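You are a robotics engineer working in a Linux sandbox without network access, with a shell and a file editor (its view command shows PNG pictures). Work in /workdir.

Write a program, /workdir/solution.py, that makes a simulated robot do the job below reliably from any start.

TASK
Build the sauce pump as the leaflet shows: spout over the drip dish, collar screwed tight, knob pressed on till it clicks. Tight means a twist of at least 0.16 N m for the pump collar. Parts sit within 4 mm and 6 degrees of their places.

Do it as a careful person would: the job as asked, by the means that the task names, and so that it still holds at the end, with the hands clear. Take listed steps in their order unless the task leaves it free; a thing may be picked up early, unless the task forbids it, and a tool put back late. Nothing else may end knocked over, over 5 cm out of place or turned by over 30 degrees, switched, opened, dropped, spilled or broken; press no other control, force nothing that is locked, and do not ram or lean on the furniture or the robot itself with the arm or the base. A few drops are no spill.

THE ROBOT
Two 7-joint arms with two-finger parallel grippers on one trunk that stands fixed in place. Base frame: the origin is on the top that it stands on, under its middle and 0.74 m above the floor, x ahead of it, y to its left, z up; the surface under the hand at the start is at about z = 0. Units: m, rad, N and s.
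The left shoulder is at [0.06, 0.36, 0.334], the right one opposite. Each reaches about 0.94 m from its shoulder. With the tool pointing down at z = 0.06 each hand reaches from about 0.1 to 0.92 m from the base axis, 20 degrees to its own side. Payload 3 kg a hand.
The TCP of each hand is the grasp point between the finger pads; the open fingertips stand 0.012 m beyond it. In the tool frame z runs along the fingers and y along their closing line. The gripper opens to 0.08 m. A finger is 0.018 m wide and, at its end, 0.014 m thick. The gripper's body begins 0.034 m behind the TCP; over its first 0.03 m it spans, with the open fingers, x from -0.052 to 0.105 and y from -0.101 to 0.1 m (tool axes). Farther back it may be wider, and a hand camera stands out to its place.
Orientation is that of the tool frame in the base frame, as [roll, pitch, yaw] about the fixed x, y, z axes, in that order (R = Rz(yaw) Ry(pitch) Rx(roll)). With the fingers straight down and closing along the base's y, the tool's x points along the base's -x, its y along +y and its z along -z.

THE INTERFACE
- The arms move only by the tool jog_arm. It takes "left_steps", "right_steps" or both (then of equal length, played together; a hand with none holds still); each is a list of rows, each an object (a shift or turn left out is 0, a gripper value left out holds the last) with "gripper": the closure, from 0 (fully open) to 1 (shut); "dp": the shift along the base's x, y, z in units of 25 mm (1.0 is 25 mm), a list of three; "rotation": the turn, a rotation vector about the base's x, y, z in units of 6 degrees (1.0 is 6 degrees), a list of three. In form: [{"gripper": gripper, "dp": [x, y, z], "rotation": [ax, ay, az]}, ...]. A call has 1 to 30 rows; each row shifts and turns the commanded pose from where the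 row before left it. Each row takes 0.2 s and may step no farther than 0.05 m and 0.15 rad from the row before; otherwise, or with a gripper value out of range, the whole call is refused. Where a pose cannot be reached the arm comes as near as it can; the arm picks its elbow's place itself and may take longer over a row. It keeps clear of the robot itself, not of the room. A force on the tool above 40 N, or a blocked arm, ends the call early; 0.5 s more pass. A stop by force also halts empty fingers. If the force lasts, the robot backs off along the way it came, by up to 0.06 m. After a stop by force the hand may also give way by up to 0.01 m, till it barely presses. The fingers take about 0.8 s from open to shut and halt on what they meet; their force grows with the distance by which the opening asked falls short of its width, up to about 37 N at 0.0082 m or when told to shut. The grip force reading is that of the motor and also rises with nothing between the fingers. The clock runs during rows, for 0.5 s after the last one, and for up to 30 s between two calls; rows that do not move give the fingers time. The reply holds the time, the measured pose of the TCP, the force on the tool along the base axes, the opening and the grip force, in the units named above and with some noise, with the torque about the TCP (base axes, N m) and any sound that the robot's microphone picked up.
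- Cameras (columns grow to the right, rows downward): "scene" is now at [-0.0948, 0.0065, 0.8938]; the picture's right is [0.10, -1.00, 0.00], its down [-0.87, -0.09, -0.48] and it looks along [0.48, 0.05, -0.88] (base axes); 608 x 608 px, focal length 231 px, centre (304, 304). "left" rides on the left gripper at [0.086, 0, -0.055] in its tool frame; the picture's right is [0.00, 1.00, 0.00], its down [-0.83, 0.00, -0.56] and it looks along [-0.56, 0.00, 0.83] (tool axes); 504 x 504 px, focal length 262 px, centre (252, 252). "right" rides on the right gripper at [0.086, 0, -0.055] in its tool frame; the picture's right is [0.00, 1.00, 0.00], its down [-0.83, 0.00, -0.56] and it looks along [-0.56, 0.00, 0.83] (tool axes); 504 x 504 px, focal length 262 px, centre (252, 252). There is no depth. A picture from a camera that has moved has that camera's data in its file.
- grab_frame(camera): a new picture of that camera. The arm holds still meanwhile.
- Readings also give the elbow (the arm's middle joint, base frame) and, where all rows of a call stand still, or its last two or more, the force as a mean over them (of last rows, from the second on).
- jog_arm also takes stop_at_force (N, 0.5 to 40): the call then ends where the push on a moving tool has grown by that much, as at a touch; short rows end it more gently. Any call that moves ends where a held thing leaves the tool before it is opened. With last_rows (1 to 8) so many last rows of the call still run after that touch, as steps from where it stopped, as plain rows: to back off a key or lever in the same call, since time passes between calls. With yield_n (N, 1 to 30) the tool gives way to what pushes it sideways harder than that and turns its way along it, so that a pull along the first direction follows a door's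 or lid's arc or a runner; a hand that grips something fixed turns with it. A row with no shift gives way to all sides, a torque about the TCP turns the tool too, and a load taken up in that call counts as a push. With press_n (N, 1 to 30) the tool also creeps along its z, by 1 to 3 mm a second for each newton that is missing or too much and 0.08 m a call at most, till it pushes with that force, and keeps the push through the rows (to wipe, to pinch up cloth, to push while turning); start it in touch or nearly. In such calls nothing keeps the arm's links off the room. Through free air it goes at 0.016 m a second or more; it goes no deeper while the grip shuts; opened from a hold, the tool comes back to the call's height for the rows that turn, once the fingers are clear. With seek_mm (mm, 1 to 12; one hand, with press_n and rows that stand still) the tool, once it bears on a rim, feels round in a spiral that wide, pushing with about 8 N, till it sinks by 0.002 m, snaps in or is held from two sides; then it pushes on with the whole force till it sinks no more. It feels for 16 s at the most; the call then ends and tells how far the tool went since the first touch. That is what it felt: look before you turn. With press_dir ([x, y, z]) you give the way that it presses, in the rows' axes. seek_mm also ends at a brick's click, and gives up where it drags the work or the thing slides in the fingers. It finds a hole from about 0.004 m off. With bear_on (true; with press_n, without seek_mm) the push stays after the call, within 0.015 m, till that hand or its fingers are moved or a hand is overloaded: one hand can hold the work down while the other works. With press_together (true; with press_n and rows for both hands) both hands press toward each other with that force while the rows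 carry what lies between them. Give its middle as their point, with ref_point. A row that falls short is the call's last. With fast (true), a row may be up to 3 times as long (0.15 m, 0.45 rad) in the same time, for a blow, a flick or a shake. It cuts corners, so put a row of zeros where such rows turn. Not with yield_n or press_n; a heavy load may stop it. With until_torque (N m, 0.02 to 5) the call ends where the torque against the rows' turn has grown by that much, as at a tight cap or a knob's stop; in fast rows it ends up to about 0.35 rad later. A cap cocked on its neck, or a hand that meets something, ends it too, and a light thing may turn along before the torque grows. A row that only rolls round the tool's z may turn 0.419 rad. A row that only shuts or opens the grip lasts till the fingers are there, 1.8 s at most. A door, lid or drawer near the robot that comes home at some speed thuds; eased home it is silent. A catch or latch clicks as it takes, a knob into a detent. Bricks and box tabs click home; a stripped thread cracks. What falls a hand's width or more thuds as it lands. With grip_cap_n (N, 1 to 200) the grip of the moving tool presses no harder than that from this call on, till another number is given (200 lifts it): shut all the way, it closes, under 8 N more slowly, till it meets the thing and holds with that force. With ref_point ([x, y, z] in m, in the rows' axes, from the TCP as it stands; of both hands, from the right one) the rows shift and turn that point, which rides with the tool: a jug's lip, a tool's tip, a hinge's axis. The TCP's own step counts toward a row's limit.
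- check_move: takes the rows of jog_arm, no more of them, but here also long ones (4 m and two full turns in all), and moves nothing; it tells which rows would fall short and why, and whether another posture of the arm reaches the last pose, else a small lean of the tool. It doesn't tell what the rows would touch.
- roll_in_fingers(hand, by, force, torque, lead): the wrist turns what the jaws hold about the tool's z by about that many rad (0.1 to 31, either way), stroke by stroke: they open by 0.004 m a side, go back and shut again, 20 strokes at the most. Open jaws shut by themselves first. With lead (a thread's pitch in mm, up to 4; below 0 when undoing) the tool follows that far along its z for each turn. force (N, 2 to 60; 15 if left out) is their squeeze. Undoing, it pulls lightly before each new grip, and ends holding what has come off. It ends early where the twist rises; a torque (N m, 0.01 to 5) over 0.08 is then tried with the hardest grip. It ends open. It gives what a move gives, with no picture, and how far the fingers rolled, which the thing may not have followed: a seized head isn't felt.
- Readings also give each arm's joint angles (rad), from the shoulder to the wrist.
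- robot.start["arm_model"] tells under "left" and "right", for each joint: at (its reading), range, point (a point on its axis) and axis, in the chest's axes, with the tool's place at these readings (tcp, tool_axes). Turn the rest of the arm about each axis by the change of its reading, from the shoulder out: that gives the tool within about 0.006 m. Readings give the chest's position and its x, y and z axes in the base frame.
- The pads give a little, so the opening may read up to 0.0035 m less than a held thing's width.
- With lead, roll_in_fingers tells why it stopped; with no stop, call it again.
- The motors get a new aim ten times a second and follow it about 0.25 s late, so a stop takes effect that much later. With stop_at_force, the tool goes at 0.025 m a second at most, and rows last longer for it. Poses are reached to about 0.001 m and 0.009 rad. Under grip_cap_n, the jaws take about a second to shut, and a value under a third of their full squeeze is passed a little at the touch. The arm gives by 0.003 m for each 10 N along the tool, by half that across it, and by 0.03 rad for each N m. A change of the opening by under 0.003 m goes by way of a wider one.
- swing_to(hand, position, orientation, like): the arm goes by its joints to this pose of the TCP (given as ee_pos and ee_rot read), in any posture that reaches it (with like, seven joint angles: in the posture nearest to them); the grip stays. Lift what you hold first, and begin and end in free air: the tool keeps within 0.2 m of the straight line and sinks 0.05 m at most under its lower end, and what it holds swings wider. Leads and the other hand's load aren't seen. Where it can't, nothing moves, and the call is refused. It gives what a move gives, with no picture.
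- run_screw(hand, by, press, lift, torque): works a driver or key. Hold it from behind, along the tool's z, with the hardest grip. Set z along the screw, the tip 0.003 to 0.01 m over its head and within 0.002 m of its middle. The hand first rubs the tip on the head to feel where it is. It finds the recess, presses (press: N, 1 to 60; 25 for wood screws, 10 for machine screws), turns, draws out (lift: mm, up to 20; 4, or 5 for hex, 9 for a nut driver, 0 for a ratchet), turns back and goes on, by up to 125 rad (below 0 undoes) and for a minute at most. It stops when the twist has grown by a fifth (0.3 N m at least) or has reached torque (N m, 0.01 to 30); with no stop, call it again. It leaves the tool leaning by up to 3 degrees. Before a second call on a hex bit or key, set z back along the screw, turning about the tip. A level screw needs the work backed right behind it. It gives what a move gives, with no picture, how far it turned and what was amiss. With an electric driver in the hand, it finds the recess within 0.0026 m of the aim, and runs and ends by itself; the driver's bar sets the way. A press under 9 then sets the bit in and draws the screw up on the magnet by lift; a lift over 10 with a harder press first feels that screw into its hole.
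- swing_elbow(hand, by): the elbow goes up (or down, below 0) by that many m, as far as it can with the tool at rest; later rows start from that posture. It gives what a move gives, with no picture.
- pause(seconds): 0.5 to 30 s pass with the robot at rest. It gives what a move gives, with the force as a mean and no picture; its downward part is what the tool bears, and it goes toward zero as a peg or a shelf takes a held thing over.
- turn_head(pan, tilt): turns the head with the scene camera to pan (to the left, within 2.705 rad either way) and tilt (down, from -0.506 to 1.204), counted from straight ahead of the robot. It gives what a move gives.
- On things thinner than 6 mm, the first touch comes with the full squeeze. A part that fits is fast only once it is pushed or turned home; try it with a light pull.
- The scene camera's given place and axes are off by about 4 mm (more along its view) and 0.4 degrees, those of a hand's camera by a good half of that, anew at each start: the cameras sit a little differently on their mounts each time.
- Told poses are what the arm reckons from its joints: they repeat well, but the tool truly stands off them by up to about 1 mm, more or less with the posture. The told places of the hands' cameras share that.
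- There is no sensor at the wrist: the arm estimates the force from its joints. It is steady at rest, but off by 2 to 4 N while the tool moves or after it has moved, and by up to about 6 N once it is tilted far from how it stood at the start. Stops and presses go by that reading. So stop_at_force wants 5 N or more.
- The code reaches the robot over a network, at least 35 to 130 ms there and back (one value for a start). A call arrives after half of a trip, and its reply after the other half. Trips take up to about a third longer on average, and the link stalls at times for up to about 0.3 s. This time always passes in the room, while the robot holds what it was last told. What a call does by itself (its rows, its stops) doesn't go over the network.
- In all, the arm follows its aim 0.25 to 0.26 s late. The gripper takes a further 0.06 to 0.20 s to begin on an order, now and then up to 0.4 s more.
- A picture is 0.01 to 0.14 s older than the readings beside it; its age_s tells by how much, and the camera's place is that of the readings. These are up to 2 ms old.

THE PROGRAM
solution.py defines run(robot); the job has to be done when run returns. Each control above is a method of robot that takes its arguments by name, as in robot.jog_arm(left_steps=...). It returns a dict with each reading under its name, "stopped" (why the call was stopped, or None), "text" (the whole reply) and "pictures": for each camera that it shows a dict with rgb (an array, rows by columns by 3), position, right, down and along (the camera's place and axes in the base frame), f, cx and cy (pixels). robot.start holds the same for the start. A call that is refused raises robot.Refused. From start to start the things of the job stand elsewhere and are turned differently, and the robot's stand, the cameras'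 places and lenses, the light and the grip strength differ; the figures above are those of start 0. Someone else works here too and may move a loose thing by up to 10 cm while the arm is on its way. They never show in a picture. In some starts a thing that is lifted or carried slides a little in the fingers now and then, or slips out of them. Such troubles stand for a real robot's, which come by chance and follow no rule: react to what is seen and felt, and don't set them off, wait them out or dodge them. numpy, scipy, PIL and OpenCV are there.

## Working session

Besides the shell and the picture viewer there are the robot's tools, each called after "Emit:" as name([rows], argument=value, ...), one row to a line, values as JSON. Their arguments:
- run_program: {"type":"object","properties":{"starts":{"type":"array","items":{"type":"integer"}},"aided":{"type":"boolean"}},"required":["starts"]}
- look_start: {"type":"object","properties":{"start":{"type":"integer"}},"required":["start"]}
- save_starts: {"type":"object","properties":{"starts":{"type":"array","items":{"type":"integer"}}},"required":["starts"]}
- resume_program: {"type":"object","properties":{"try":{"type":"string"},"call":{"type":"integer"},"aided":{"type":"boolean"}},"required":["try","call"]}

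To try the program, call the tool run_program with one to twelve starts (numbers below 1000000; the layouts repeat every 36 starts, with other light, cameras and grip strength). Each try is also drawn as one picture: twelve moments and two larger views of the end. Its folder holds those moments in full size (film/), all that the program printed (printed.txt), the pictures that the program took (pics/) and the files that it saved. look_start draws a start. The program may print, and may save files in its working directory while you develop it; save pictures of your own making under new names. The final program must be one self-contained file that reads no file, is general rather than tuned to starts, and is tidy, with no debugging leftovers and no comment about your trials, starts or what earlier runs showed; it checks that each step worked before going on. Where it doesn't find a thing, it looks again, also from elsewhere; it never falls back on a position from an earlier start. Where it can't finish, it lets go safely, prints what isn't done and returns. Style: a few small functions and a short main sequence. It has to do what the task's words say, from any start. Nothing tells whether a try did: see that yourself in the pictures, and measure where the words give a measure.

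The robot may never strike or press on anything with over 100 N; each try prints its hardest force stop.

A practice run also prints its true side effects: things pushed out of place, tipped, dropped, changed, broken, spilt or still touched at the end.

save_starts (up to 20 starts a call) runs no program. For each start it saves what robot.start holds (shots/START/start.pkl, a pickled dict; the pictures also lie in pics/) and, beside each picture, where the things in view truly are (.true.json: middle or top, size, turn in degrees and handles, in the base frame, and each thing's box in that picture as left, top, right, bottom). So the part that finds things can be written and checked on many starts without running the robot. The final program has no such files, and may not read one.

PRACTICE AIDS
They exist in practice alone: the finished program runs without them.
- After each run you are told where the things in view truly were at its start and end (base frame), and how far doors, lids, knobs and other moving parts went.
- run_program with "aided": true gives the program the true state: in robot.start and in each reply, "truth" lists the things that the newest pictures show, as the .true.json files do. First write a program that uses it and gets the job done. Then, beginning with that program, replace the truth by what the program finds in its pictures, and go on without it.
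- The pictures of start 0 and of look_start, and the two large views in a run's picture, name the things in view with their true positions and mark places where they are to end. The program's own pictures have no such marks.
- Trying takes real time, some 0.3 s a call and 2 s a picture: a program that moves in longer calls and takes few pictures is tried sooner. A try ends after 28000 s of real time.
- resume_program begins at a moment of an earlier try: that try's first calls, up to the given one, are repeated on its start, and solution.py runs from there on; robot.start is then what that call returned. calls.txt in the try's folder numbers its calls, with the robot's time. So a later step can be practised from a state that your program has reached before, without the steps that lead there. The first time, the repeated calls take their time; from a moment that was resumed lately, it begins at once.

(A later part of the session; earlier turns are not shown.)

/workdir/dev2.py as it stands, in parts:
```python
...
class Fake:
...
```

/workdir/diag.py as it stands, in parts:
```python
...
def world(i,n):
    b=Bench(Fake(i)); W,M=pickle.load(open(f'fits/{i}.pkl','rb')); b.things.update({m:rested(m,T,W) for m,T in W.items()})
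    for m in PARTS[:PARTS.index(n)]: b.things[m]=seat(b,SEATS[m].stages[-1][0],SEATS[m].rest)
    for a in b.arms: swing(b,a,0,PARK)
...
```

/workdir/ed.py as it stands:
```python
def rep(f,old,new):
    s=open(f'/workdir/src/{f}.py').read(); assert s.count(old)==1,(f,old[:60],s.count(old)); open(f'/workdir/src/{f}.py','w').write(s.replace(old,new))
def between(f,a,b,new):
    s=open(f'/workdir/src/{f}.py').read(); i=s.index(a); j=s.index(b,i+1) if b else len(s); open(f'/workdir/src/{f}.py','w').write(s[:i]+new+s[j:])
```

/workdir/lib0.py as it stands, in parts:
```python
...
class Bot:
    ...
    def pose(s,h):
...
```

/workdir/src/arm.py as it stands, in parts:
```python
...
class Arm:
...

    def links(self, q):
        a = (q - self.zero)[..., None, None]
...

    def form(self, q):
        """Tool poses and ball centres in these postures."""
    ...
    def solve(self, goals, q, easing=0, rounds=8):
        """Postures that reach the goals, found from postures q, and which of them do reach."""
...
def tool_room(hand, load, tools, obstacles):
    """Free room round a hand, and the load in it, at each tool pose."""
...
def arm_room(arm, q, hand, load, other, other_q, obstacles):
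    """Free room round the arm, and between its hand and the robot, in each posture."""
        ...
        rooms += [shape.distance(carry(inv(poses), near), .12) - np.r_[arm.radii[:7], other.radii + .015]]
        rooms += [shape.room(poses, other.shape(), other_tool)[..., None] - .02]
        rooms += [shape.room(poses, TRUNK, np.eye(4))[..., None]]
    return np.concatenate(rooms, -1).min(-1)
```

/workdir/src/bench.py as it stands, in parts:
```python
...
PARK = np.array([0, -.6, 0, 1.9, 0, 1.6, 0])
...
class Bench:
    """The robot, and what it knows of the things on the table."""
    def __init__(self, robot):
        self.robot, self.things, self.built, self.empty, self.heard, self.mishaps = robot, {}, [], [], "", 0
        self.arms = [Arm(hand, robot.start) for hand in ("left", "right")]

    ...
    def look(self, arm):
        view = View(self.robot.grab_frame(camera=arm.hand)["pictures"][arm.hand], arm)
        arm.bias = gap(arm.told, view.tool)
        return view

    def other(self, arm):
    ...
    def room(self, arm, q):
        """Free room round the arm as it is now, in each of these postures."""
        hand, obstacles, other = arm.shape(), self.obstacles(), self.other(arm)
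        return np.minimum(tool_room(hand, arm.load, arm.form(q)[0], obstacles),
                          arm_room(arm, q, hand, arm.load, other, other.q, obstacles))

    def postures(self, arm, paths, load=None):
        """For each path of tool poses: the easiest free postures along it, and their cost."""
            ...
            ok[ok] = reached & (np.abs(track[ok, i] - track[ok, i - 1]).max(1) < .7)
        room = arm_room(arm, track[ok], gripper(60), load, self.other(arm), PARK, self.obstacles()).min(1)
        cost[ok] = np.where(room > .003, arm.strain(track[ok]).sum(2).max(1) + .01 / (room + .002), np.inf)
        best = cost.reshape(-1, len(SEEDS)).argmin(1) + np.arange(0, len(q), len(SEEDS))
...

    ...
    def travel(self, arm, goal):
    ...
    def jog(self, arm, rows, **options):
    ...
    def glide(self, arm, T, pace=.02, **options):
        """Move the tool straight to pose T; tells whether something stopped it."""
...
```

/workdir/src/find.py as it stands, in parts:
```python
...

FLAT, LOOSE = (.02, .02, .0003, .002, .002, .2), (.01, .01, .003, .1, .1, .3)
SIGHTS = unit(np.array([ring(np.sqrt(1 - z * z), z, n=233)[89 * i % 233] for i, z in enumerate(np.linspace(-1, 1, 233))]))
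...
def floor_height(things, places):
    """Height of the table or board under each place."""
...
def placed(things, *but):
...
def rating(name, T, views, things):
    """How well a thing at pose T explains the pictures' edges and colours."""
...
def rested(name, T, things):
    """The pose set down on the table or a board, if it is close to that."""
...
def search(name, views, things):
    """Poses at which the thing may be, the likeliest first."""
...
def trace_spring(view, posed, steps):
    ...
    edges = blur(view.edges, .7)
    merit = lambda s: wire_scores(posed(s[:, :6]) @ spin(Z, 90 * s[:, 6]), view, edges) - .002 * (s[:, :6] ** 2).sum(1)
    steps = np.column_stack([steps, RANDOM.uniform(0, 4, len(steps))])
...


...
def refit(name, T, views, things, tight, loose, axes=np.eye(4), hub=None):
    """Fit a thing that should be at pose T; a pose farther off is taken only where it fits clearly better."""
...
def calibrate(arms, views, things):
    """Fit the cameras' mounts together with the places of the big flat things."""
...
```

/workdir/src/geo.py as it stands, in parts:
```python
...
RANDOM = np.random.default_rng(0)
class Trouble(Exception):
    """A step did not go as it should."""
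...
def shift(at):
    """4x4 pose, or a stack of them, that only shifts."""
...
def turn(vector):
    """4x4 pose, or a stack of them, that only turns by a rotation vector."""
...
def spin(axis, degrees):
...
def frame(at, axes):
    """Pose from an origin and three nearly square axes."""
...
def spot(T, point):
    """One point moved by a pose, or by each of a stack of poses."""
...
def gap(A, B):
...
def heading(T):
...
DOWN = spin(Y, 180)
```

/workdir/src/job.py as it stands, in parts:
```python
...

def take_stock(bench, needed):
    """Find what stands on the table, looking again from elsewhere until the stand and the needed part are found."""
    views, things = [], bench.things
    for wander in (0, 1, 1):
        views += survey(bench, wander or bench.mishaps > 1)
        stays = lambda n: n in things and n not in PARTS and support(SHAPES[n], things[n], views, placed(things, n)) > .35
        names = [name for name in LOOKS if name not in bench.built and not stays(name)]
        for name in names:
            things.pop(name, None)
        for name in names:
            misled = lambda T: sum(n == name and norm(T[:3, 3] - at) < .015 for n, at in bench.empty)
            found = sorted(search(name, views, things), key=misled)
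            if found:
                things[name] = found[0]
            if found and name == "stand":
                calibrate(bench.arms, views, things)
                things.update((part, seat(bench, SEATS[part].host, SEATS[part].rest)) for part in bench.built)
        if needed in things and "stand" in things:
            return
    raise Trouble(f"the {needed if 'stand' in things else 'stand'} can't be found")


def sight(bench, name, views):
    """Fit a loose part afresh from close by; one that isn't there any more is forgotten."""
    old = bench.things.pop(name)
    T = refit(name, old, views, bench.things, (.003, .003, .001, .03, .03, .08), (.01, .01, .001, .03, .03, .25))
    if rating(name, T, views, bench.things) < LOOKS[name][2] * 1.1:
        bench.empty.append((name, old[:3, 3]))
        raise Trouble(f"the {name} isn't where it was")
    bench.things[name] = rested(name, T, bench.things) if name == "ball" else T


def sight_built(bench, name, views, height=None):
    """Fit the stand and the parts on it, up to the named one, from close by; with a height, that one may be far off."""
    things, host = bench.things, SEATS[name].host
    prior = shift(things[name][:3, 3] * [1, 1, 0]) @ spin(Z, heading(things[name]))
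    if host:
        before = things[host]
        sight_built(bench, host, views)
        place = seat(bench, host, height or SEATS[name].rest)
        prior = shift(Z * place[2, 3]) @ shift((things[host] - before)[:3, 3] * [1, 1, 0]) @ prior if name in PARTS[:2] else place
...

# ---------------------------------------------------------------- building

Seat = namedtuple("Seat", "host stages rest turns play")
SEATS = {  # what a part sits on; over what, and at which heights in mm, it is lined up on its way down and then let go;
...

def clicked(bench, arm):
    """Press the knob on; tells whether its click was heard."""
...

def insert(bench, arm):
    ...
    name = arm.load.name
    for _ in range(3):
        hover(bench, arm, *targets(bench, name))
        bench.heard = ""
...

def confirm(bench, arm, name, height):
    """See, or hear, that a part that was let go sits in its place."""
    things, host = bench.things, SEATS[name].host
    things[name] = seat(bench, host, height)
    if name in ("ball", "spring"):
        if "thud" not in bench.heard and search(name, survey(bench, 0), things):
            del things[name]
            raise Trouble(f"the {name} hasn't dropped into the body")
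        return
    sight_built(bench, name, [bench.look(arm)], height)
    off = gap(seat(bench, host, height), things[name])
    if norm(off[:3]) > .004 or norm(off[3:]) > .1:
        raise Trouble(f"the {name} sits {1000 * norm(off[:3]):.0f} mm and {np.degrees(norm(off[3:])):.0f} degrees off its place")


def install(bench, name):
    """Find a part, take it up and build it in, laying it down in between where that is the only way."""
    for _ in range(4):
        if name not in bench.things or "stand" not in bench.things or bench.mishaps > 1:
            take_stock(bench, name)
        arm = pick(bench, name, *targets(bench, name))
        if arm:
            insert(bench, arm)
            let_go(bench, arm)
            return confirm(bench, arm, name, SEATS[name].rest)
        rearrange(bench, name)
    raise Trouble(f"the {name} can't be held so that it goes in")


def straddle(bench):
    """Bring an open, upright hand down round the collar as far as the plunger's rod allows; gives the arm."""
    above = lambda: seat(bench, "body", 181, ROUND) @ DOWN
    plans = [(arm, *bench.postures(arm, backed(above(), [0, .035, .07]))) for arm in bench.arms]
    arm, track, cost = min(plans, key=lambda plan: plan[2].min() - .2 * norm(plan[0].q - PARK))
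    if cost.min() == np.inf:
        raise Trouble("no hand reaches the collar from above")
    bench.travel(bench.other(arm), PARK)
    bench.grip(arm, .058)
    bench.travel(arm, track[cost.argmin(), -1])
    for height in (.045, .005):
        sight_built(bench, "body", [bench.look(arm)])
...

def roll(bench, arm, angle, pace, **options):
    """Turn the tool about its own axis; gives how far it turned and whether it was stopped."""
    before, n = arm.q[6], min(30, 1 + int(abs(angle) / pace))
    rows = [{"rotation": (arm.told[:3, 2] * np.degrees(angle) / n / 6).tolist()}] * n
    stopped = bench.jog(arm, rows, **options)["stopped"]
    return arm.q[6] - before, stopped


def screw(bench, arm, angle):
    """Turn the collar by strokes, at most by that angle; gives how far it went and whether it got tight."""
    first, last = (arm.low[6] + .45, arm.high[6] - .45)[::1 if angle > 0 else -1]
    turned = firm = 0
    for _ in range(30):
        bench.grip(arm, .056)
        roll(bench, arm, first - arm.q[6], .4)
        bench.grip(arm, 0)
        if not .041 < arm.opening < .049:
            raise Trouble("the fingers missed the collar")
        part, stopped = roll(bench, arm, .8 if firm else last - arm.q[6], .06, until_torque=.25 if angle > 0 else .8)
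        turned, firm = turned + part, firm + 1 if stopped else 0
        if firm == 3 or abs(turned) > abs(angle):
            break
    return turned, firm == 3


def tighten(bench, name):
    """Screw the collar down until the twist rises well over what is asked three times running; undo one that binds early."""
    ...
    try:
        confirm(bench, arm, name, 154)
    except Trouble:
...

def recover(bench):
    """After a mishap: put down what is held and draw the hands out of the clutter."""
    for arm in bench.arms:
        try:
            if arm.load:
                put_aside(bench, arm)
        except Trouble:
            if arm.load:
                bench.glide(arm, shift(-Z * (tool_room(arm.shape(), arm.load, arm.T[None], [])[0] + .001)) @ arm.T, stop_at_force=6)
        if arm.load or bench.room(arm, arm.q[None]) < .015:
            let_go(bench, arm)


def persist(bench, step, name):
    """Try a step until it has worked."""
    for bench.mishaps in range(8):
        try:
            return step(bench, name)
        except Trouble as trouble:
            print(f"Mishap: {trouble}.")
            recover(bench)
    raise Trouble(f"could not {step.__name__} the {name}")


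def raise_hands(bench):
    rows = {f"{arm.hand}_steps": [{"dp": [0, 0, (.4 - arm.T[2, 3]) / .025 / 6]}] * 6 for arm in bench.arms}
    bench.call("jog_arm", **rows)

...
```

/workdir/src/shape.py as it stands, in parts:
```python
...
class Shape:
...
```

View /workdir/v/a.png

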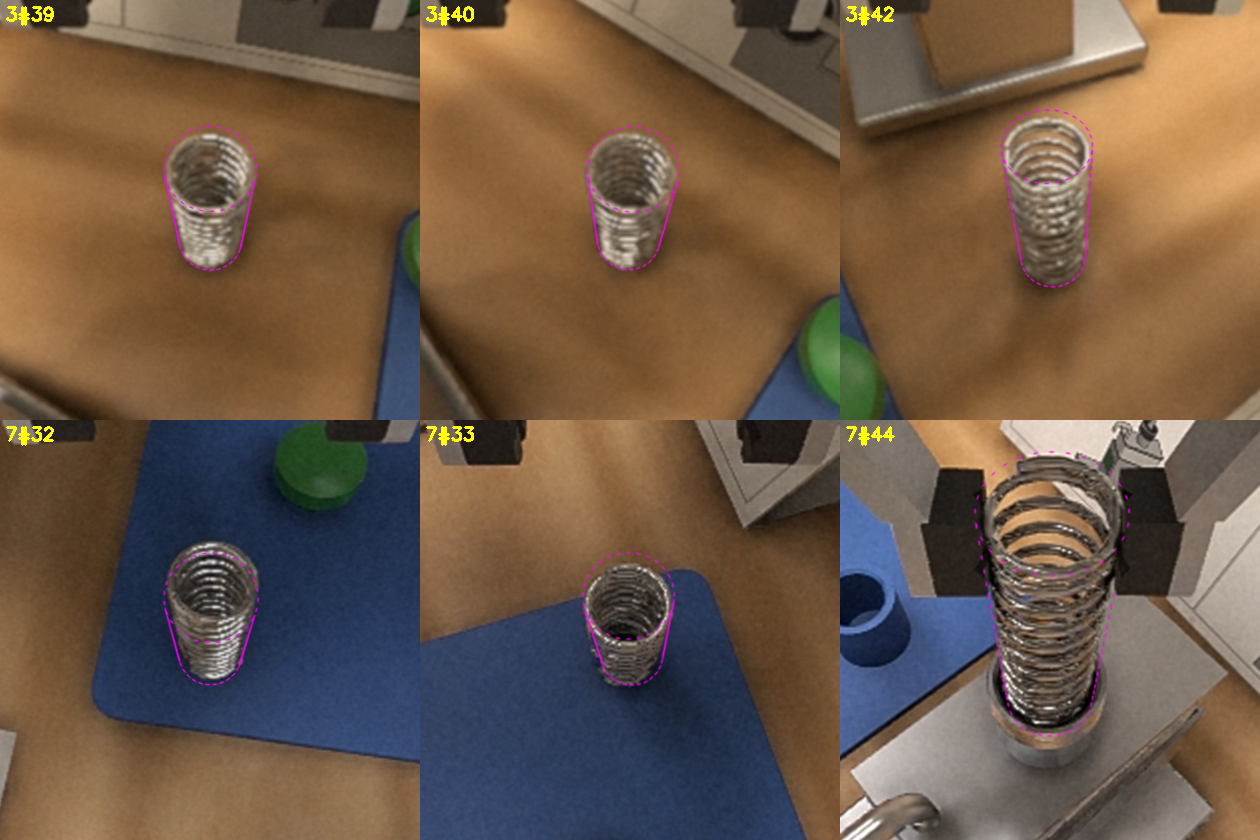

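```bash
cd /workdir && mkdir -p old && cp -r src old/src_021 && cat > src/plan.py <<'E'


# ---------------------------------------------------------------- planning

Way = namedtuple("Way", "point width turns slants cost")
Grip = namedtuple("Grip", "name pose width final")  # a part's pose in the tool frame, and whether it can be built in so
Grasp = namedtuple("Grasp", "tool grip opening cost")
ROUND, TOP, SIDE = np.arange(0, 360, 15), np.arange(-60, 61, 15), np.arange(75, 286, 15)
WAYS = {  # grip point and width in mm; turns of the hand about the part's axis, its slants from that axis; cost
    "jar": [Way((0, 0, 104), 58, (0, 180), TOP, 0)] + [Way((x, 0, 105), 3, (90, 270), TOP, 2) for x in (-58, 58)],
    "body": [Way((0, 0, 130), 35, ROUND, TOP[3:6], 0)] + [Way((0, 0, 85 - z), 33, ROUND, SIDE, z / 25) for z in (0, 10, 25, 45)],
    "ball": [Way((0, 0, 8), 16, ROUND, TOP, 0)],
    "spring": [Way((0, 0, 65), 26, ROUND, TOP, 0)] + [Way((0, 0, z), 26, ROUND, SIDE, z / 50) for z in (12, 25)],
    "plunger": [Way((0, 0, z), 12, ROUND, TOP, (82 - z) / 30) for z in (82, 72)]
    + [Way((0, 0, z), width, ROUND, SIDE, 0) for z, width in ((7, 28), (28, 12), (42, 12))],
    "collar": [Way((0, 0, 16.5), 46, ROUND, TOP, 0), Way((0, 0, 10), 46, ROUND, TOP, .2), Way((0, 0, 4), 46, ROUND, SIDE, 0)],
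    "knob": [Way((0, 0, 20), 38, ROUND, TOP, 0), Way((0, 0, 3), 22, ROUND, SIDE, 0)],
}
PASSING = 2.5  # the cost of passing a part from hand to hand


def backed(tools, distances, way=None):
    """Each tool pose drawn back by the distances, along its own axis or along a way in base axes."""
    steps = np.array(distances)[:, None]
    return tools[:, None] @ shift(-Z * steps) if way is None else shift(way * steps) @ tools[:, None]


def hands_on(way, turns, slants):
    """Tool poses in a part's own frame."""
    return shift(np.divide(way.point, 1000)) @ spin(Z, turns) @ spin(Y, slants) @ DOWN @ shift(-.0025 * Z)


def free_grasps(bench, name, tools, width):
    """For each tool pose: the least rise and widest opening that let the hand come in and shut freely, and their cost."""
    left, around = np.arange(len(tools)), bench.obstacles(name) + [(arm.shape(), arm.T) for arm in bench.arms if arm.load]
    for extra, rise in ((e, r) for e in (18, 10) for r in (0, .002, .004, .006, .008, .01)):
        tried, hand = shift(Z * rise) @ tools[left], gripper(min(80, width + extra))
        room = tool_room(gripper(width), None, tried, around)
        free = room > .0015
        paths = backed(tried[free], [0, .005, .012, .022, .035, .05, .07])
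        rooms = tool_room(hand, None, paths, [*around, (SHAPES[name], bench.things[name])])
        room[free] = np.where(rooms[:, 0] > .0015, rooms[:, 1:].min(1), 0)
        free &= room > .003
        for k in np.flatnonzero(free):
            yield left[k], tried[k], min(80, width + extra), 40 * rise + 4 / extra + .003 / room[k]
        left = left[~free]


def leaves_room(grip):
    """Can the other hand take a part by its top while it is held so?"""
    way = WAYS[grip.name][0]
    takers = hands_on(way, ROUND[::2], 0)
    return gripper(way.width).room(takers, gripper(grip.width), inv(grip.pose)).max() > .008


def grasps(bench, name, jitter):
    """The ways to take hold of a part where it is; one that is held already is taken by its top alone."""
    offered = any(arm.load for arm in bench.arms)
    ends = [np.eye(4), spin(X, 180) @ shift(-.075 * Z)] if name == "spring" and not offered else [np.eye(4)]
    for P, way in ((bench.things[name] @ end, way) for end in ends for way in WAYS[name] if not (offered and way.slants is SIDE)):
        final, level = way.slants is not SIDE, np.degrees(np.arctan2(P[2, 1], P[2, 0])) * (way.turns is ROUND)
        turns, slants = np.reshape(np.meshgrid(np.add(way.turns, level), way.slants), (2, -1))
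        turns += RANDOM.uniform(-jitter, jitter, len(turns)) * (way.turns is ROUND)
        slants += RANDOM.uniform(-jitter, jitter, len(turns))
        tools = P @ hands_on(way, turns, slants)
        costs = way.cost + 1 + tools[:, 2, 2] + 2 * np.abs(tools[:, 2, 1]) + final * ((slants / 60) ** 2 + (slants > 20) * .5)
        keep = np.flatnonzero((tools[:, 2, 2] < -.5) & (np.abs(tools[:, 2, 1]) < .45))
        for k, tool, opening, price in free_grasps(bench, name, tools[keep], way.width):
            grip = Grip(name, inv(tool) @ P, way.width, final)
            if final or leaves_room(grip):
                yield Grasp(tool, grip, opening, costs[keep[k]] + price + RANDOM.random() * bench.mishaps)


def set_down(bench, arm, grip, goals, rise):
    """The cheapest way to lower a held part onto one of the goal poses: its cost, that goal, and a posture over it,
    a little aside so that the hand's camera sees past the part."""
    tools = goals @ inv(grip.pose)
    paths = np.concatenate([backed(tools, [rise, rise, rise / 2, 0], Z), backed(tools, [.035, .07])], 1)
    paths[:, 0, :2, 3] -= .045 * tools[:, :2, 0]
    around = bench.obstacles(grip.name)
    keep = np.flatnonzero(tool_room(gripper(min(80, grip.width + 10)), None, paths, around).min(1) > .0004)
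    keep = keep[tool_room(gripper(grip.width), grip, paths[keep, :2], around).min(1) > .005]
    if not len(keep):
        return np.inf, None, None
    track, cost = bench.postures(arm, paths[keep], grip)
    return cost.min(), goals[keep[cost.argmin()]], track[cost.argmin(), 0]


def choose(bench, name, jitter):
    """The cheapest free arm, grasp and posture with which a part can be built in or passed on, or None."""
    found, options = list(grasps(bench, name, jitter)), []
    tools = np.array([g.tool for g in found]).reshape(-1, 4, 4)
    paths = np.concatenate([backed(tools, [0, .035, .07]), backed(tools, [.03, .06], Z)], 1)
    for arm in (arm for arm in bench.arms if found and not arm.load):
        track, cost = bench.postures(arm, paths)
        options += [(c + g.cost + PASSING * (not g.grip.final), arm, g, q[2]) for c, g, q in zip(cost, found, track) if c < np.inf]
    least, best = np.inf, None
    for cost, arm, grasp, posture in sorted(options, key=lambda option: option[0]):
        if cost + .7 > least:
            break
        cost += set_down(bench, arm, grasp.grip, *targets(bench, name))[0] if grasp.grip.final else .7
        if cost < least:
            least, best = cost, (arm, grasp, posture)
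    return best


def offering(bench, arm):
    """A posture that holds the part out in free air, its top up or toward the other hand."""
    side, top = np.sign(arm.points[0, 1]), SHAPES[arm.load.name].corners[:, 2].max()
    leans, turns = np.reshape(np.meshgrid([0, 25, 50], ROUND), (2, -1))
    tools = shift([.4, 0, .42]) @ spin(X, side * leans) @ spin(Z, turns) @ shift(-top * Z) @ inv(arm.load.pose)
    track, cost = bench.postures(arm, backed(tools, [0, .07]), arm.load)
    cost += leans / 50 + side * tools[:, 1, 2] + RANDOM.random(len(cost)) * bench.mishaps
    if cost.min() == np.inf:
        raise Trouble(f"the {arm.load.name} can't be held out")
    return track[cost.argmin(), 0]
E
python3 - <<'E'
from ed import *
rep('arm','rooms += [shape.room(poses, other.shape(), other_tool)[..., None] - .02]\n        rooms += [shape.room(poses, TRUNK, np.eye(4))[..., None]]',
    'rooms += [shape.room(poses, *body)[..., None] for body in ((other.shape(), other_tool), (TRUNK, np.eye(4)))]')
rep('arm','''    def links(self, q):''','''    def held(self):
        """The part in the hand, if any, as a list of shape and pose."""
        return [(SHAPES[self.load.name], self.T @ self.load.pose)] if self.load else []

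    def links(self, q):''')
rep('bench','''        hand, obstacles, other = arm.shape(), self.obstacles(), self.other(arm)
''','''        hand, other = arm.shape(), self.other(arm)
        obstacles = self.obstacles(arm.load and arm.load.name) + other.held()
''')
rep('bench','''        room = arm_room(arm, track[ok], gripper(60), load, self.other(arm), PARK, self.obstacles()).min(1)
''','''        other = self.other(arm)
        other_q = other.q if other.load and not load else PARK
        room = arm_room(arm, track[ok], gripper(60), load, other, other_q, self.obstacles(load and load.name)).min(1)
''')
rep('bench','''        arm.bias = gap(arm.told, view.tool)
''','''        arm.bias, other = gap(arm.told, view.tool), self.other(arm)
        view.screens += [(other.shape(), other.T)] if other.load else []
''')
rep('bench','''self.robot, self.things, self.built, self.empty, self.heard, self.mishaps = robot, {}, [], [], "", 0
''','''self.robot, self.things, self.built, self.heard, self.mishaps = robot, {}, [], "", 0
        self.empty, self.taken_from = [], None  # places where a part wasn't after all; where the held part lay
''')
rep('find','- .002 * (s[:, :6] ** 2).sum(1)','- .004 * (s[:, :6] ** 2).sum(1)')
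between('job','def take_stock','# ---------------------------------------------------------------- building','''def take_stock(bench, needed):
    """Find what stands on the table, looking again from elsewhere until the stand and the needed part are found."""
    views, things = [], bench.things
    for wander in (0, 1, 1):
        views += survey(bench, wander or bench.mishaps > 1)
        stays = lambda n: n in things and n not in PARTS and support(SHAPES[n], things[n], views, placed(things, n)) > .35
        names = [name for name in LOOKS if name not in bench.built and not stays(name)]
        for name in names:
            things.pop(name, None)
        for name in names:
            misled = lambda T: sum(n == name and norm(T[:3, 3] - at) < .015 for n, at in bench.empty)
            found = sorted(search(name, views, things), key=misled)
            if found:
                things[name] = found[0]
            if found and name == "stand":
                calibrate(bench.arms, views, things)
                for part in bench.built:
                    things[part] = seat(SEATS[part].host, things[SEATS[part].host], SEATS[part].rest)
        if needed in things and "stand" in things:
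            return
    raise Trouble(f"the {needed if 'stand' in things else 'stand'} can't be found")


def sight(bench, name, arm):
    """Fit a loose part afresh from close by; one that isn't there any more is forgotten."""
    old, views = bench.things.pop(name), [bench.look(arm)]
    far = .003 if bench.other(arm).load else .01
    T = refit(name, old, views, bench.things, (.003, .003, .001, .03, .03, .08), (far, far, .001, .03, .03, 25 * far))
    least = .03 if name == "spring" else 1.1 * LOOKS[name][2]
    if not bench.other(arm).load and rating(name, T, views, bench.things) < least:
        bench.empty.append((name, old[:3, 3]))
        raise Trouble(f"the {name} isn't where it was")
    bench.things[name] = rested(name, T, bench.things) if name == "ball" else T


def sight_built(bench, name, views):
    """The pose of the stand, or of a part built onto it, as these close views show it."""
    shape, others, T = SHAPES[name], placed(bench.things, name), bench.things[name]
    if name == "plunger":
        T = seat("body", sight_built(bench, "body", views), SEATS[name].rest)
    T = fit(shape, T, views, others, SNUG, 5, hub=0 * X)
    good, size = matched(shape, T, views, others)
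    if good < .25 * size - 20:
        raise Trouble(f"the {name} isn't seen in its place")
    return T


def sight_load(bench, arm):
    """See how the part sits in the fingers; gives the view."""
    view, (name, pose, width, _) = bench.look(arm), arm.load
    T = refit(name, arm.T @ pose, [view], bench.things, (.001, .0007, .001, .01, .02, .03),
              (.004, .0007, .005, .015, .15, .04), arm.T, inv(pose)[:3, 3])
    if arm.opening < .004 and (width > 4 or support(SHAPES[name], T, [view], []) < .25):
        arm.load = None
        raise Trouble(f"the {name} has slipped out of the fingers")
    arm.load = arm.load._replace(pose=inv(arm.T) @ T)
    view.screens += arm.held()
    return view


# ---------------------------------------------------------------- handling

def move(bench, arm, T, force=15):
    """Glide through what should be free air."""
    stopped = bench.glide(arm, T, stop_at_force=force)
    if stopped or norm(gap(arm.T, T)[:3]) > .006:
        raise Trouble(f"the {arm.hand} hand {'was ' + stopped if stopped else 'fell short'}")


def let_go(bench, arm):
    """Open the fingers a little and draw back."""
    bench.grip(arm, arm.opening + .011)
    arm.load = None
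    bench.glide(arm, arm.T @ shift(-.07 * Z), stop_at_force=20)


def approach(bench, name):
    """Bring an open hand in front of a part; gives the arm and the grasp."""
    for _ in range(4):
        plan = next(filter(None, (choose(bench, name, jitter) for jitter in (0, 8, 8, 8, 8))), None)
        if not plan:
            raise Trouble(f"no hand can take hold of the {name}")
        (arm, grasp, posture), before = plan, bench.things[name]
        if not bench.other(arm).load:
            bench.travel(bench.other(arm), PARK)
        bench.grip(arm, grasp.opening / 1000)
        bench.travel(arm, posture)
        sight(bench, name, arm)
        hand, tool = gripper(grasp.opening), bench.things[name] @ inv(before) @ grasp.tool
        tool = shift(Z * max(0, .0012 - hand.lowest(tool))) @ tool
        room = tool_room(hand, None, backed(tool[None], [0, .012, .025, .04, .055]), bench.obstacles()).min()
        if room > -.0005 and norm(gap(grasp.tool, tool) / [.01, .01, .01, .15, .15, .15]) < 1:
            return arm, grasp._replace(tool=tool)
    raise Trouble(f"the {name} doesn't keep its place")


def pick(bench, name):
    """Take up a part from the table, or out of the other hand; gives the arm."""
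    arm, grasp = approach(bench, name)
    move(bench, arm, grasp.tool @ shift(-.055 * Z))
    bench.glide(arm, grasp.tool, stop_at_force=10)
    if norm(gap(arm.T, grasp.tool)[:3]) > .003:
        raise Trouble(f"the hand is blocked on its way to the {name}")
    bench.grip(arm, 0)
    if not -5 < 1000 * arm.opening - grasp.grip.width < 3:
        raise Trouble(f"the fingers missed the {name}")
    arm.load, giver, T = grasp.grip, bench.other(arm), bench.things.pop(name)
    if giver.load:
        let_go(bench, giver)
        bench.travel(giver, PARK)
    else:
        bench.taken_from = T
        sight_load(bench, arm)
        seated = norm((T - bench.things["stand"])[:2, 3]) < .025
        move(bench, arm, shift(Z * (SEATS[name].stages[0][1] / 1000 - T[2, 3] if seated else .06)) @ arm.T, 25)
    return arm


def pass_on(bench, arm):
    """Let the other hand take the held part by its top; gives that arm."""
    sight_load(bench, arm)
    bench.travel(arm, offering(bench, arm))
    sight_load(bench, arm)
    bench.things[arm.load.name] = arm.T @ arm.load.pose
    return pick(bench, arm.load.name)


def hover(bench, arm, goals, rise):
    """Carry the held part over the handiest of the goal poses; gives that goal."""
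    sight_load(bench, arm)
    cost, goal, posture = set_down(bench, arm, arm.load, goals, rise)
    if cost == np.inf:
        raise Trouble(f"the {arm.load.name} can't be set down as it is held")
    bench.travel(arm, posture)
    return goal


def put_back(bench, arm):
    """Set the held part down where it was found, as it lay or upright."""
    name, T = arm.load.name, bench.taken_from
    place = spot(T, SHAPES[name].middle) * [1, 1, 0]
    upright = shift(place + Z * floor_height(bench.things, place)) @ spin(Z, ROUND)
    goal = hover(bench, arm, np.concatenate([T[None], upright]), .06)
    sight_load(bench, arm)
    move(bench, arm, shift(.05 * Z) @ goal @ inv(arm.load.pose))
    bench.glide(arm, shift(-.001 * Z) @ goal @ inv(arm.load.pose), pace=.003, stop_at_force=6)
    let_go(bench, arm)
    bench.things[name] = goal


''')
between('job','Seat = namedtuple','def clicked','''Seat = namedtuple("Seat", "host stages rest turns")
SEATS = {  # what a part sits on; over what, and at which heights in mm, it is lined up on its way down and then let go;
    # the height at which it rests; and how it may be turned there
    "stand": Seat(None, [], 0, ONE),
    "jar": Seat("stand", [("stand", 125), ("stand", 105), ("stand", 15)], 15, (0, 180)),
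    "body": Seat("jar", [("jar", 150), ("jar", 42), ("jar", 27)], 27, ONE),
    "ball": Seat("body", [("body", 195), ("body", 180), ("body", 171)], 30, ROUND),
    "spring": Seat("body", [("body", 190), ("body", 173), ("body", 158), ("body", 125)], 35, ROUND),
    "plunger": Seat("body", [("body", 190), ("body", 173), ("body", 158), ("body", 110)], 110, ROUND),
    "collar": Seat("body", [("plunger", 236), ("plunger", 204), ("body", 173), ("body", 162)], 162, ROUND),
    "knob": Seat("plunger", [("plunger", 236), ("plunger", 219), ("plunger", 203)], 202, ROUND),
}
TIGHT = 154  # the collar's height in mm when it is screwed home


def seat(host, T, height, turns=0):
    """Upright poses at that height in line with the top of the host, which has pose T."""
    top = SHAPES[host].corners[:, 2].max()
    at = spot(T, top * Z) + Z * ((height - SEATS[host].rest) / 1000 - top)
    return shift(at) @ spin(Z, heading(T) + np.array(turns))


def targets(bench, name):
    """The poses in which a part may be let go, and how far above them it is first lined up."""
    (_, first), *_, (host, last) = SEATS[name].stages
    return seat(host, bench.things[host], last, SEATS[name].turns), (first - last) / 1000


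def nearest(arm, tools):
    return tools[norm(gap(arm.T, tools)[:, 3:], axis=1).argmin()]


def descend(bench, arm):
    """Ease the held part into its seat, pecking in a widening spiral round a rim in the way; tells whether it got there."""
    (_, stages, _, turns), jams, views = SEATS[arm.load.name], Counter(), []
    for (host, _), (_, below) in zip(stages, stages[1:]):
        for lift in (0, *[.003] * 15):
            views = views[:1] + [sight_load(bench, arm)]
            T = nearest(arm, seat(host, sight_built(bench, host, views), below, turns) @ inv(arm.load.pose))
            T = shift(spot(turn(2.4 * jams[host] * Z), .0008 * jams[host] ** .5 * X)) @ T
            if norm(gap(arm.T, T)[3:]) > .25:
                return False
            held = (arm.T @ arm.load.pose - T @ arm.load.pose)[2, 3]
            move(bench, arm, shift(Z * (held + lift)) @ T)
            bench.glide(arm, shift(-.001 * Z) @ T, pace=.0015, stop_at_force=6)
            if arm.T[2, 3] < T[2, 3] + .0022:
                break
            jams[host] += 1
        else:
            return False
    return True


''')
between('job','def confirm','def roll','''def confirm(bench, arm, name, height):
    """See, or hear, that a part that was let go sits in its place."""
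    things, host = bench.things, SEATS[name].host
    things[name] = seat(host, things[host], height)
    if name in ("ball", "spring"):
        if "thud" not in bench.heard and search(name, survey(bench, 0), things):
            del things[name]
            raise Trouble(f"the {name} hasn't dropped into the body")
        return
    views = [bench.look(arm)]
    place = seat(host, sight_built(bench, host, views), height)
    things[name] = refit(name, place, views, things, SNUG, (.004, .004, .003, .04, .04, .04), hub=0 * X)
    off = gap(place, things[name]) / [.007, .007, .0035, .1, .1, .1]
    if np.abs(off).max() > 1 or support(SHAPES[name], things[name], views, placed(things, name)) < .25:
        raise Trouble(f"the {name} doesn't sit in its place")


def install(bench, name):
    """Find a part, take it up, pass it to the other hand if it lay awkwardly, and build it in."""
    if name not in bench.things or "stand" not in bench.things or bench.mishaps > 1:
        take_stock(bench, name)
    arm = pick(bench, name)
    if not arm.load.final:
        arm = pass_on(bench, arm)
    insert(bench, arm)
    let_go(bench, arm)
    confirm(bench, arm, name, SEATS[name].rest)


def straddle(bench):
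    """Bring an open, upright hand down round the collar as far as the plunger's rod allows; gives the arm."""
    above = lambda body: seat("body", body, 181, ROUND) @ DOWN
    plans = [(arm, *bench.postures(arm, backed(above(bench.things["body"]), [0, .035, .07]))) for arm in bench.arms]
    arm, track, cost = min(plans, key=lambda plan: plan[2].min() - .2 * norm(plan[0].q - PARK))
    if cost.min() == np.inf:
        raise Trouble("no hand reaches the collar from above")
    bench.travel(bench.other(arm), PARK)
    bench.grip(arm, .058)
    bench.travel(arm, track[cost.argmin(), -1])
    for height in (.045, .005):
        T = nearest(arm, above(sight_built(bench, "body", [bench.look(arm)])))
        move(bench, arm, shift(Z * max(height, arm.T[2, 3] - T[2, 3] - .01)) @ T)
        move(bench, arm, shift(Z * height) @ T)
    bench.glide(arm, shift(-.005 * Z) @ T, pace=.001, stop_at_force=5)
    move(bench, arm, shift(.0005 * Z) @ arm.T)
    return arm


''')
between('job','def roll','def tighten','''def roll(bench, arm, angle, pace, **options):
    """Turn the tool about its own axis; tells whether something stopped it."""
    n = min(30, 1 + int(abs(angle) / pace))
    return bench.jog(arm, [{"rotation": (arm.told[:3, 2] * np.degrees(angle) / n / 6).tolist()}] * n, **options)["stopped"]


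def screw(bench, arm, angle):
    """Turn the collar by strokes, at most by that angle; gives how far it went and whether it got tight."""
    sense = np.sign(arm.axes[6] @ arm.tool[:3, 2])
    first, last = sorted(sense * np.array([arm.low[6] + .45, arm.high[6] - .45]), reverse=bool(angle < 0))
    turned = firm = 0
    for _ in range(16):
        bench.grip(arm, .056)
        roll(bench, arm, first - sense * arm.q[6], .4)
        bench.grip(arm, 0)
        if not .041 < arm.opening < .049:
            raise Trouble("the fingers missed the collar")
        wrist = sense * arm.q[6]
        stopped = roll(bench, arm, .8 if firm else last - wrist, .06, until_torque=.25 if angle > 0 else .8)
        turned, firm = turned + sense * arm.q[6] - wrist, firm + 1 if stopped and angle > 0 else 0
        if firm == 3 or abs(turned) > abs(angle):
            break
    return turned, firm == 3


''')
rep('job','confirm(bench, arm, name, 154)','confirm(bench, arm, name, TIGHT)')
between('job','def recover','def raise_hands','''def recover(bench):
    """After a mishap: draw the empty hands out of the clutter and put down what is held."""
    for arm in sorted(bench.arms, key=lambda arm: bool(arm.load)):
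        try:
            if arm.load:
                bench.things.pop(arm.load.name, None)
                bench.travel(bench.other(arm), PARK)
                put_back(bench, arm)
        except Trouble:
            if arm.load:
                bench.glide(arm, shift(-Z * (tool_room(arm.shape(), arm.load, arm.T[None], [])[0] + .001)) @ arm.T, stop_at_force=6)
        if arm.load or bench.room(arm, arm.q[None]) < .015:
            let_go(bench, arm)


def persist(bench, step, name):
    """Try a step until it has worked."""
    for bench.mishaps in range(7):
        try:
            return step(bench, name)
        except Trouble as trouble:
            print(f"Mishap: {trouble}.")
            recover(bench)
    raise Trouble(f"could not {step.__name__} the {name}")


''')
rep('job','for _ in range(3):\n        hover','for _ in range(2):\n        hover')
rep('find','FLAT, LOOSE = (.02, .02, .0003, .002, .002, .2), (.01, .01, .003, .1, .1, .3)','FLAT, LOOSE = (.02, .02, .0003, .002, .002, .2), (.01, .01, .003, .1, .1, .3)  # how far a pose may be off, in m and rad\nSNUG = (.0008, .0008, .0003, .001, .001, .008)')
E
cat > ev2.py <<'E'
# offline planner test on the fitted worlds with a teleporting robot
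import os; os.environ['OMP_NUM_THREADS']=os.environ['OPENBLAS_NUM_THREADS']='1'
exec(open('dev2.py').read()); cv2.setNumThreads(1)
NS=[0]
def swing(self,arm,a,b): arm.q=b; arm.told=arm.form(b)[0]; NS[0]+=1
Bench.swing=swing
def tele(arm,T): q,ok=arm.solve(T[None],arm.q[None],rounds=15); arm.q=q[0]; arm.told=T; return ok[0]
def deg(c): return round(float(np.degrees(np.arccos(np.clip(c,-1,1)))))
def plan_for(b,n):
    for k,j in enumerate((0,8,8,8,8)):
        p=choose(b,n,j)
        if p: return p,k
    raise Trouble('NOGRASP')
for i in map(int,sys.argv[1:]):
    b=Bench(Fake(i)); W,M=pickle.load(open(f'fits/{i}.pkl','rb')); out=[]; t0=time.time()
    for a in b.arms: swing(b,a,0,PARK)
    b.things.update({n:rested(n,T,W) for n,T in W.items()})
    for n in PARTS:
        t1=time.time(); NS[0]=0; txt=n[:2]+':'
        if n in os.environ.get('ONLY',n):
          try:
            (a,g,q),k=plan_for(b,n); b.travel(b.other(a),PARK); a.opening=g.opening/1000; b.travel(a,q); tele(a,g.tool); a.opening=g.grip.width/1000
            a.load=g.grip; del b.things[n]; tele(a,shift(.06*Z)@a.T); txt+=f"{a.hand[0]}{deg(-g.tool[2,2])}{'j'*k} c{g.cost:.1f}"
            if not g.grip.final:
                b.travel(a,offering(b,a)); b.things[n]=a.T@a.load.pose; txt+=f' PASS z{inv(g.grip.pose)[2,3]*1000:.0f} th{deg(-g.grip.pose[2,2])} lean{deg(b.things[n][2,2])} '; o=a
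                (a,g,q),k=plan_for(b,n); a.opening=g.opening/1000; b.travel(a,q); tele(a,g.tool); a.opening=g.grip.width/1000
                a.load=g.grip; del b.things[n]; o.load=None; o.opening+=.011; tele(o,o.T@shift(-.07*Z)); b.travel(o,PARK); txt+=f"{a.hand[0]}{deg(-g.tool[2,2])}{'j'*k} c{g.cost:.1f}"
            c,goal,q2=set_down(b,a,a.load,*targets(b,n)); b.travel(a,q2); T=goal@inv(g.grip.pose); tele(a,T); a.load=None; a.opening+=.01; tele(a,T@shift(-.07*Z))
            txt+=f">{deg(-T[2,2])*int(np.sign(T[2,0]+1e-6))}+{c:.1f} s{NS[0]}"+(f' {time.time()-t1:.0f}s' if time.time()-t1>6 else '')
          except Trouble as e: txt+=f' TROUBLE {e}'; [swing(b,a,0,PARK) for a in b.arms]; [setattr(a,'load',None) for a in b.arms]
          out.append(txt)
        b.things[n]=seat(SEATS[n].host,b.things[SEATS[n].host],SEATS[n].rest)
    print(i,f'{time.time()-t0:.0f}s',' | '.join(out),flush=True)
E
sed -i 's/b.things\[m\]=seat(b,SEATS\[m\].stages\[-1\]\[0\],SEATS\[m\].rest)/b.things[m]=seat(SEATS[m].host,b.things[SEATS[m].host],SEATS[m].rest)/' diag.py
(python3 ev2.py $(seq 0 2 34) > ev_a.txt 2>&1 &  python3 ev2.py $(seq 1 2 35) > ev_b.txt 2>&1; wait); cat ev_a.txt ev_b.txt | sort -n
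```

```text
0 24s ja:l18 c1.0>15+0.6 s4 | bo:r11 c1.0 PASS z85 th90 lean0 l0 c0.5>0+0.9 s8 | ba:r30 c2.0>30+0.3 s6 | sp:r2 c0.6>0+0.4 s4 | pl:r5 c0.6 PASS z7 th90 lean0 l0 c0.5>0+0.7 s6 | co:l5 c0.6>-15+0.8 s2 | kn:l3 c0.6>0+0.7 s4
1 29s ja:r30 c1.0>-30+0.4 s4 | bo:r3 c0.6 PASS z85 th90 lean0 l0 c0.5>0+0.8 s7 | ba:r0 c0.8>0+0.3 s4 | sp:l18 c0.7>-15+0.5 s4 12s | pl:l15 c0.6>15+0.3 s3 | co:r0 c0.6>-15+0.4 s4 | kn:l2 c0.6>0+0.5 s3
2 35s ja:l16 c0.7>15+0.4 s3 | bo:r16 c1.7 PASS z86 th90 lean0 l15 c0.6>-15+0.8 s8 | ba:r0 c0.8>0+0.3 s9 11s | sp:l16 c0.7>-15+0.5 s4 11s | pl:l0 c0.5>0+0.5 s2 | co:l15 c0.7>15+0.3 s2 | kn:l0 c0.7 PASS z1 th180 lean50 r35 c1.3>15+0.2 s9
3 22s ja:r30 c1.0>-30+0.6 s3 | bo:l26 c1.4 PASS z84 th105 lean0 r0 c0.5>0+0.6 s8 | ba:l0 c0.8>0+0.6 s4 | sp:r13 c0.7>15+0.4 s4 | pl:l1 c0.5>0+0.6 s4 | co:l1 c0.6>0+0.6 s6 7s | kn:l14 c0.7>15+0.3 s2
4 30s ja:r30 c1.0>-30+0.4 s5 | bo:r22 c0.9 PASS z84 th105 lean0 l0 c0.5>0+0.8 s8 | ba: TROUBLE NOGRASP | sp:l17 c0.7>-15+0.5 s3 8s | pl:l1 c0.6>0+0.5 s2 | co:l4 c0.6>15+0.3 s2 | kn:l15 c0.7>15+0.3 s4
5 37s ja:l45 c4.6>45+0.4 s3 | bo:r1 c0.6>0+0.7 s4 | ba:r8j c1.4 TROUBLE no free way for the right arm | sp:l14 c0.6>15+0.5 s4 | pl:l30 c0.9>-30+0.6 s3 8s | co:l26 c1.3>-45+0.5 s5 7s | kn:l3 c0.6>0+0.8 s2
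6 23s ja:r15 c0.7>-15+0.4 s4 | bo:r9 c0.6 PASS z85 th90 lean0 l0 c0.5>0+0.8 s7 | ba:l30 c1.5>-30+0.5 s5 | sp:r2 c0.5>0+0.3 s4 7s | pl:l0 c0.5>0+0.5 s3 | co:l14 c1.0>-15+0.5 s3 | kn:l16 c0.7>-15+0.5 s3
7 26s ja:l15 c0.7>15+0.5 s3 | bo:r1 c0.5>0+0.4 s4 | ba:l15 c1.0>15+0.3 s5 | sp:l4 c0.5>0+0.6 s2 6s | pl:l30 c0.9>-30+0.5 s3 7s | co:l16 c0.7>-15+0.6 s4 8s | kn:l1 c0.5>0+0.6 s3
8 26s ja:r1 c0.6>0+0.5 s3 | bo:r7 c0.9 PASS z85 th90 lean0 l0 c0.5>0+0.7 s7 | ba:l15 c1.1>15+0.2 s5 | sp:r15 c0.7>15+0.3 s4 | pl:l30 c0.9>-30+0.4 s5 | co:l4 c0.6>15+0.3 s4 7s | kn:r1 c2.1>-60+0.5 s5
9 25s ja:l32 c1.9>30+0.3 s3 | bo:r6 c0.7 PASS z85 th90 lean0 l15 c0.6>-15+0.7 s8 | ba:l15 c1.3>15+0.2 s5 | sp:l15 c0.7>-15+0.4 s2 9s | pl:l15 c0.6>-15+0.4 s2 | co:l1 c0.6>0+0.3 s2 | kn:r30 c1.2 PASS z-7 th150 lean25 l25 c1.1>0+0.3 s7
10 31s ja:r27 c1.2>-30+1.1 s5 | bo:r15 c0.6>15+0.8 s3 | ba:l15 c1.0>15+0.7 s4 7s | sp:l2 c0.8 PASS z12 th90 lean0 r15 c0.6>15+0.6 s9 6s | pl:l15 c0.6>15+0.7 s4 6s | co:l15 c0.7>15+0.7 s2 7s | kn:r20 c1.9>-45+0.6 s5
11 38s ja:l30 c1.0>-30+0.6 s3 | bo:r17 c0.7 PASS z84 th105 lean0 l15 c0.6>15+0.5 s9 | ba:r0 c0.8>0+0.3 s5 | sp:l17 c0.7>-15+0.7 s4 9s | pl:l15 c0.6>15+0.4 s3 14s | co:r1 c0.6>0+0.3 s4 7s | kn:r15 c0.7>15+0.3 s4
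12 40s ja:r45 c4.1>-45+0.9 s5 | bo:r26 c0.7 PASS z84 th105 lean0 l0 c0.5>0+1.6 s9 | ba: TROUBLE NOGRASP | sp:l13 c0.7>15+0.8 s3 8s | pl:r15 c0.6>15+0.4 s4 | co:l4 c0.7>-15+1.1 s6 12s | kn:l13 c0.7>15+0.6 s3
13 20s ja:r0 c0.6>0+0.6 s3 | bo:r18 c0.9 PASS z84 th105 lean0 l0 c0.5>0+0.4 s6 | ba:l0 c0.8>0+0.4 s4 | sp:l1 c0.8 PASS z12 th90 lean0 r0 c0.5>0+0.5 s7 | pl:l0 c0.5>0+0.4 s4 | co:l2 c0.6>-15+0.5 s2 | kn:l16 c0.7>15+0.3 s3
14 35s ja:l45 c1.8>-45+0.5 s3 | bo: TROUBLE NOGRASP | ba:r0 c0.8>0+0.3 s3 | sp:l15 c0.7>15+0.6 s3 9s | pl:l7 c0.6 PASS z7 th90 lean0 r0 c0.5>0+0.3 s5 | co:r1 c0.6>0+0.3 s4 | kn:l11 c0.6>15+0.5 s4
15 24s ja:l32 c1.2>-30+0.6 s3 | bo:r7 c0.6 PASS z85 th90 lean0 l0 c0.7>0+0.6 s8 | ba:l30 c1.4>-30+0.6 s2 | sp:r13 c0.7>15+0.3 s4 7s | pl:l0 c0.5>0+0.6 s4 | co:r16 c0.7>0+0.4 s5 | kn:l31 c1.0>-30+0.5 s6
16 28s ja:l26 c1.6>30+0.3 s3 | bo:r25 c1.0 PASS z85 th105 lean0 l0 c0.5>0+0.8 s8 | ba:r0 c0.8>0+0.3 s5 | sp:l3 c0.5>0+0.6 s4 | pl:l0 c0.5>0+0.6 s2 | co:l15 c0.7>-15+0.6 s4 10s | kn:r1 c1.6>-60+0.5 s6
17 43s ja:r0 c0.6>0+0.5 s4 | bo:r28 c1.3 PASS z84 th105 lean0 l15 c0.8>15+0.7 s10 12s | ba:l15 c1.0>15+0.6 s4 | sp:l15 c0.7>15+0.6 s2 6s | pl:r15 c0.6>15+0.3 s4 11s | co:l16 c0.7>-15+0.8 s4 | kn:r60 c3.1>60+0.3 s4
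18 25s ja:r15 c0.7>15+0.4 s6 | bo:r0 c0.5>0+0.6 s3 | ba:r15 c1.0>15+0.4 s2 | sp:l2 c0.5>0+0.5 s3 8s | pl:r9 c0.6 PASS z43 th75 lean0 l0 c0.5>0+0.5 s6 | co:l8 c0.8>-15+0.6 s3 | kn:l1 c0.6>0+0.5 s2
19 37s ja:l15 c0.7>15+0.6 s3 | bo:l37 c1.2 PASS z84 th120 lean0 r0 c0.5>0+0.3 s7 | ba:l15 c1.0>15+0.5 s3 | sp:l14 c0.6>15+0.5 s2 7s | pl:l14 c0.6>-15+0.8 s2 | co:l15 c0.7>-15+0.8 s5 12s | kn:r3 c0.6>0+0.3 s6
20 28s ja:r15 c0.7>-15+0.6 s5 | bo:r1 c0.6>0+0.6 s3 | ba:l15 c1.1>15+0.7 s4 | sp:r19 c1.6 PASS z25 th75 lean0 l15 c0.6>-15+0.9 s9 6s | pl:l30 c0.9>-30+0.7 s3 8s | co:r14 c0.7>15+0.4 s4 | kn:l14 c0.7>15+0.5 s4
21 19s ja:r12 c0.8>-15+0.5 s3 | bo:r25 c0.7 PASS z84 th105 lean0 l0 c0.5>0+0.4 s6 | ba:l30 c1.8>30+0.2 s2 | sp:r32 c1.9>-60+0.5 s5 | pl:l0 c0.5>0+0.4 s4 | co:l0 c0.6>0+0.4 s2 | kn:r15 c0.7>15+0.3 s5
22 34s ja:r45 c2.6>45+0.4 s3 | bo:r16 c0.7>-15+0.4 s4 | ba:r15 c1.0>15+0.3 s4 | sp:l31 c0.9>-30+0.5 s5 12s | pl:l0 c0.5>0+0.7 s2 | co:r15 c0.8>0+0.3 s5 | kn:l31 c1.1>-30+0.5 s6 9s
23 24s ja:r0 c0.6>0+0.4 s3 | bo:r2 c0.6 PASS z85 th90 lean0 l0 c0.5>0+0.8 s7 | ba:l15 c1.8>-15+0.6 s2 | sp:r46 c1.8>-45+0.4 s6 | pl:l14 c0.6>15+0.3 s4 | co:l1 c0.6>0+0.5 s2 | kn:l2 c0.6>0+0.4 s2
24 32s ja:r0 c0.6>0+0.7 s6 | bo:r1 c0.5>0+0.6 s3 | ba:l15 c1.0>-15+0.5 s4 | sp:l18 c0.7>-15+0.5 s2 | pl:l7 c0.6 PASS z6 th105 lean0 r0 c0.5>0+0.5 s6 | co:r1 c0.6>0+0.5 s4 | kn:l13 c0.7>15+0.3 s5 12s
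25 28s ja:r15 c0.8>-15+0.6 s5 | bo:r1 c0.5>0+0.7 s3 | ba:r15 c1.0>15+0.4 s4 | sp:r14 c0.7>15+0.4 s3 | pl:r15 c0.6>15+0.4 s3 | co:l14 c0.7>15+0.8 s4 8s | kn:l15 c0.7>15+0.6 s3
26 42s ja:l35 c1.2>-30+0.8 s4 | bo:r1 c0.6>0+0.7 s4 | ba:r11j c1.1>11+0.5 s4 | sp:l8 c0.6>15+0.6 s4 | pl:l16 c0.7>15+0.6 s3 8s | co:l16 c0.9>15+0.7 s4 7s | kn:l15 c0.9>15+0.5 s4 13s
27 28s ja:r15 c0.7>-15+0.4 s4 | bo:r7 c0.6 PASS z85 th90 lean0 l0 c0.5>0+0.5 s8 | ba:r0 c0.9>0+0.3 s4 | sp:l2 c0.5>0+0.4 s4 9s | pl:l0 c0.5>0+0.4 s2 | co:l13 c0.9>-30+0.4 s3 6s | kn:l2 c0.6>0+0.4 s3
28 21s ja:r15 c0.7>15+0.9 s4 | bo:r22 c0.7 PASS z84 th105 lean0 l0 c0.5>0+0.6 s6 | ba:l15 c1.7>-15+0.6 s4 | sp:l32j c2.4>-57+0.5 s5 | pl:l0 c0.5>0+0.6 s2 | co:l1 c0.6>0+0.6 s2 | kn:l17 c0.7>-15+0.6 s3
30 31s ja: TROUBLE NOGRASP | bo:r18 c0.7 PASS z84 th105 lean0 l15 c0.6>15+0.7 s8 | ba:r3j c1.2>3+0.3 s4 | sp:l46 c2.2>-60+0.6 s6 | pl:l18 c1.5 PASS z6 th105 lean0 r0 c0.5>0+0.3 s7 | co:r5 c0.6>-15+0.4 s5 8s | kn:l3 c0.5>0+0.5 s4
32 26s ja:l21 c1.0>15+0.9 s3 | bo:r0 c0.5>0+0.6 s4 | ba:r0 c0.8>0+0.6 s4 | sp:l28 c2.6>-60+0.6 s6 | pl:l25 c0.9 PASS z40 th120 lean0 r0 c0.5>0+0.6 s6 6s | co:l15 c0.7>-15+0.8 s4 7s | kn:l1 c0.6>0+0.9 s2
34 36s ja:r1 c0.6>0+0.5 s3 | bo:r5 c0.6 PASS z85 th90 lean0 l0 c0.5>0+0.6 s8 | ba:l15 c1.0>15+0.3 s2 | sp:l15 c0.7>15+0.3 s3 19s | pl:r0 c0.5>0+0.3 s4 | co:l14 c0.7>-15+0.5 s4 | kn:l29 c0.9>-15+0.5 s3
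bash:  5502 Killed                     python3 ev2.py $(seq 1 2 35) > ev_b.txt 2>&1
```

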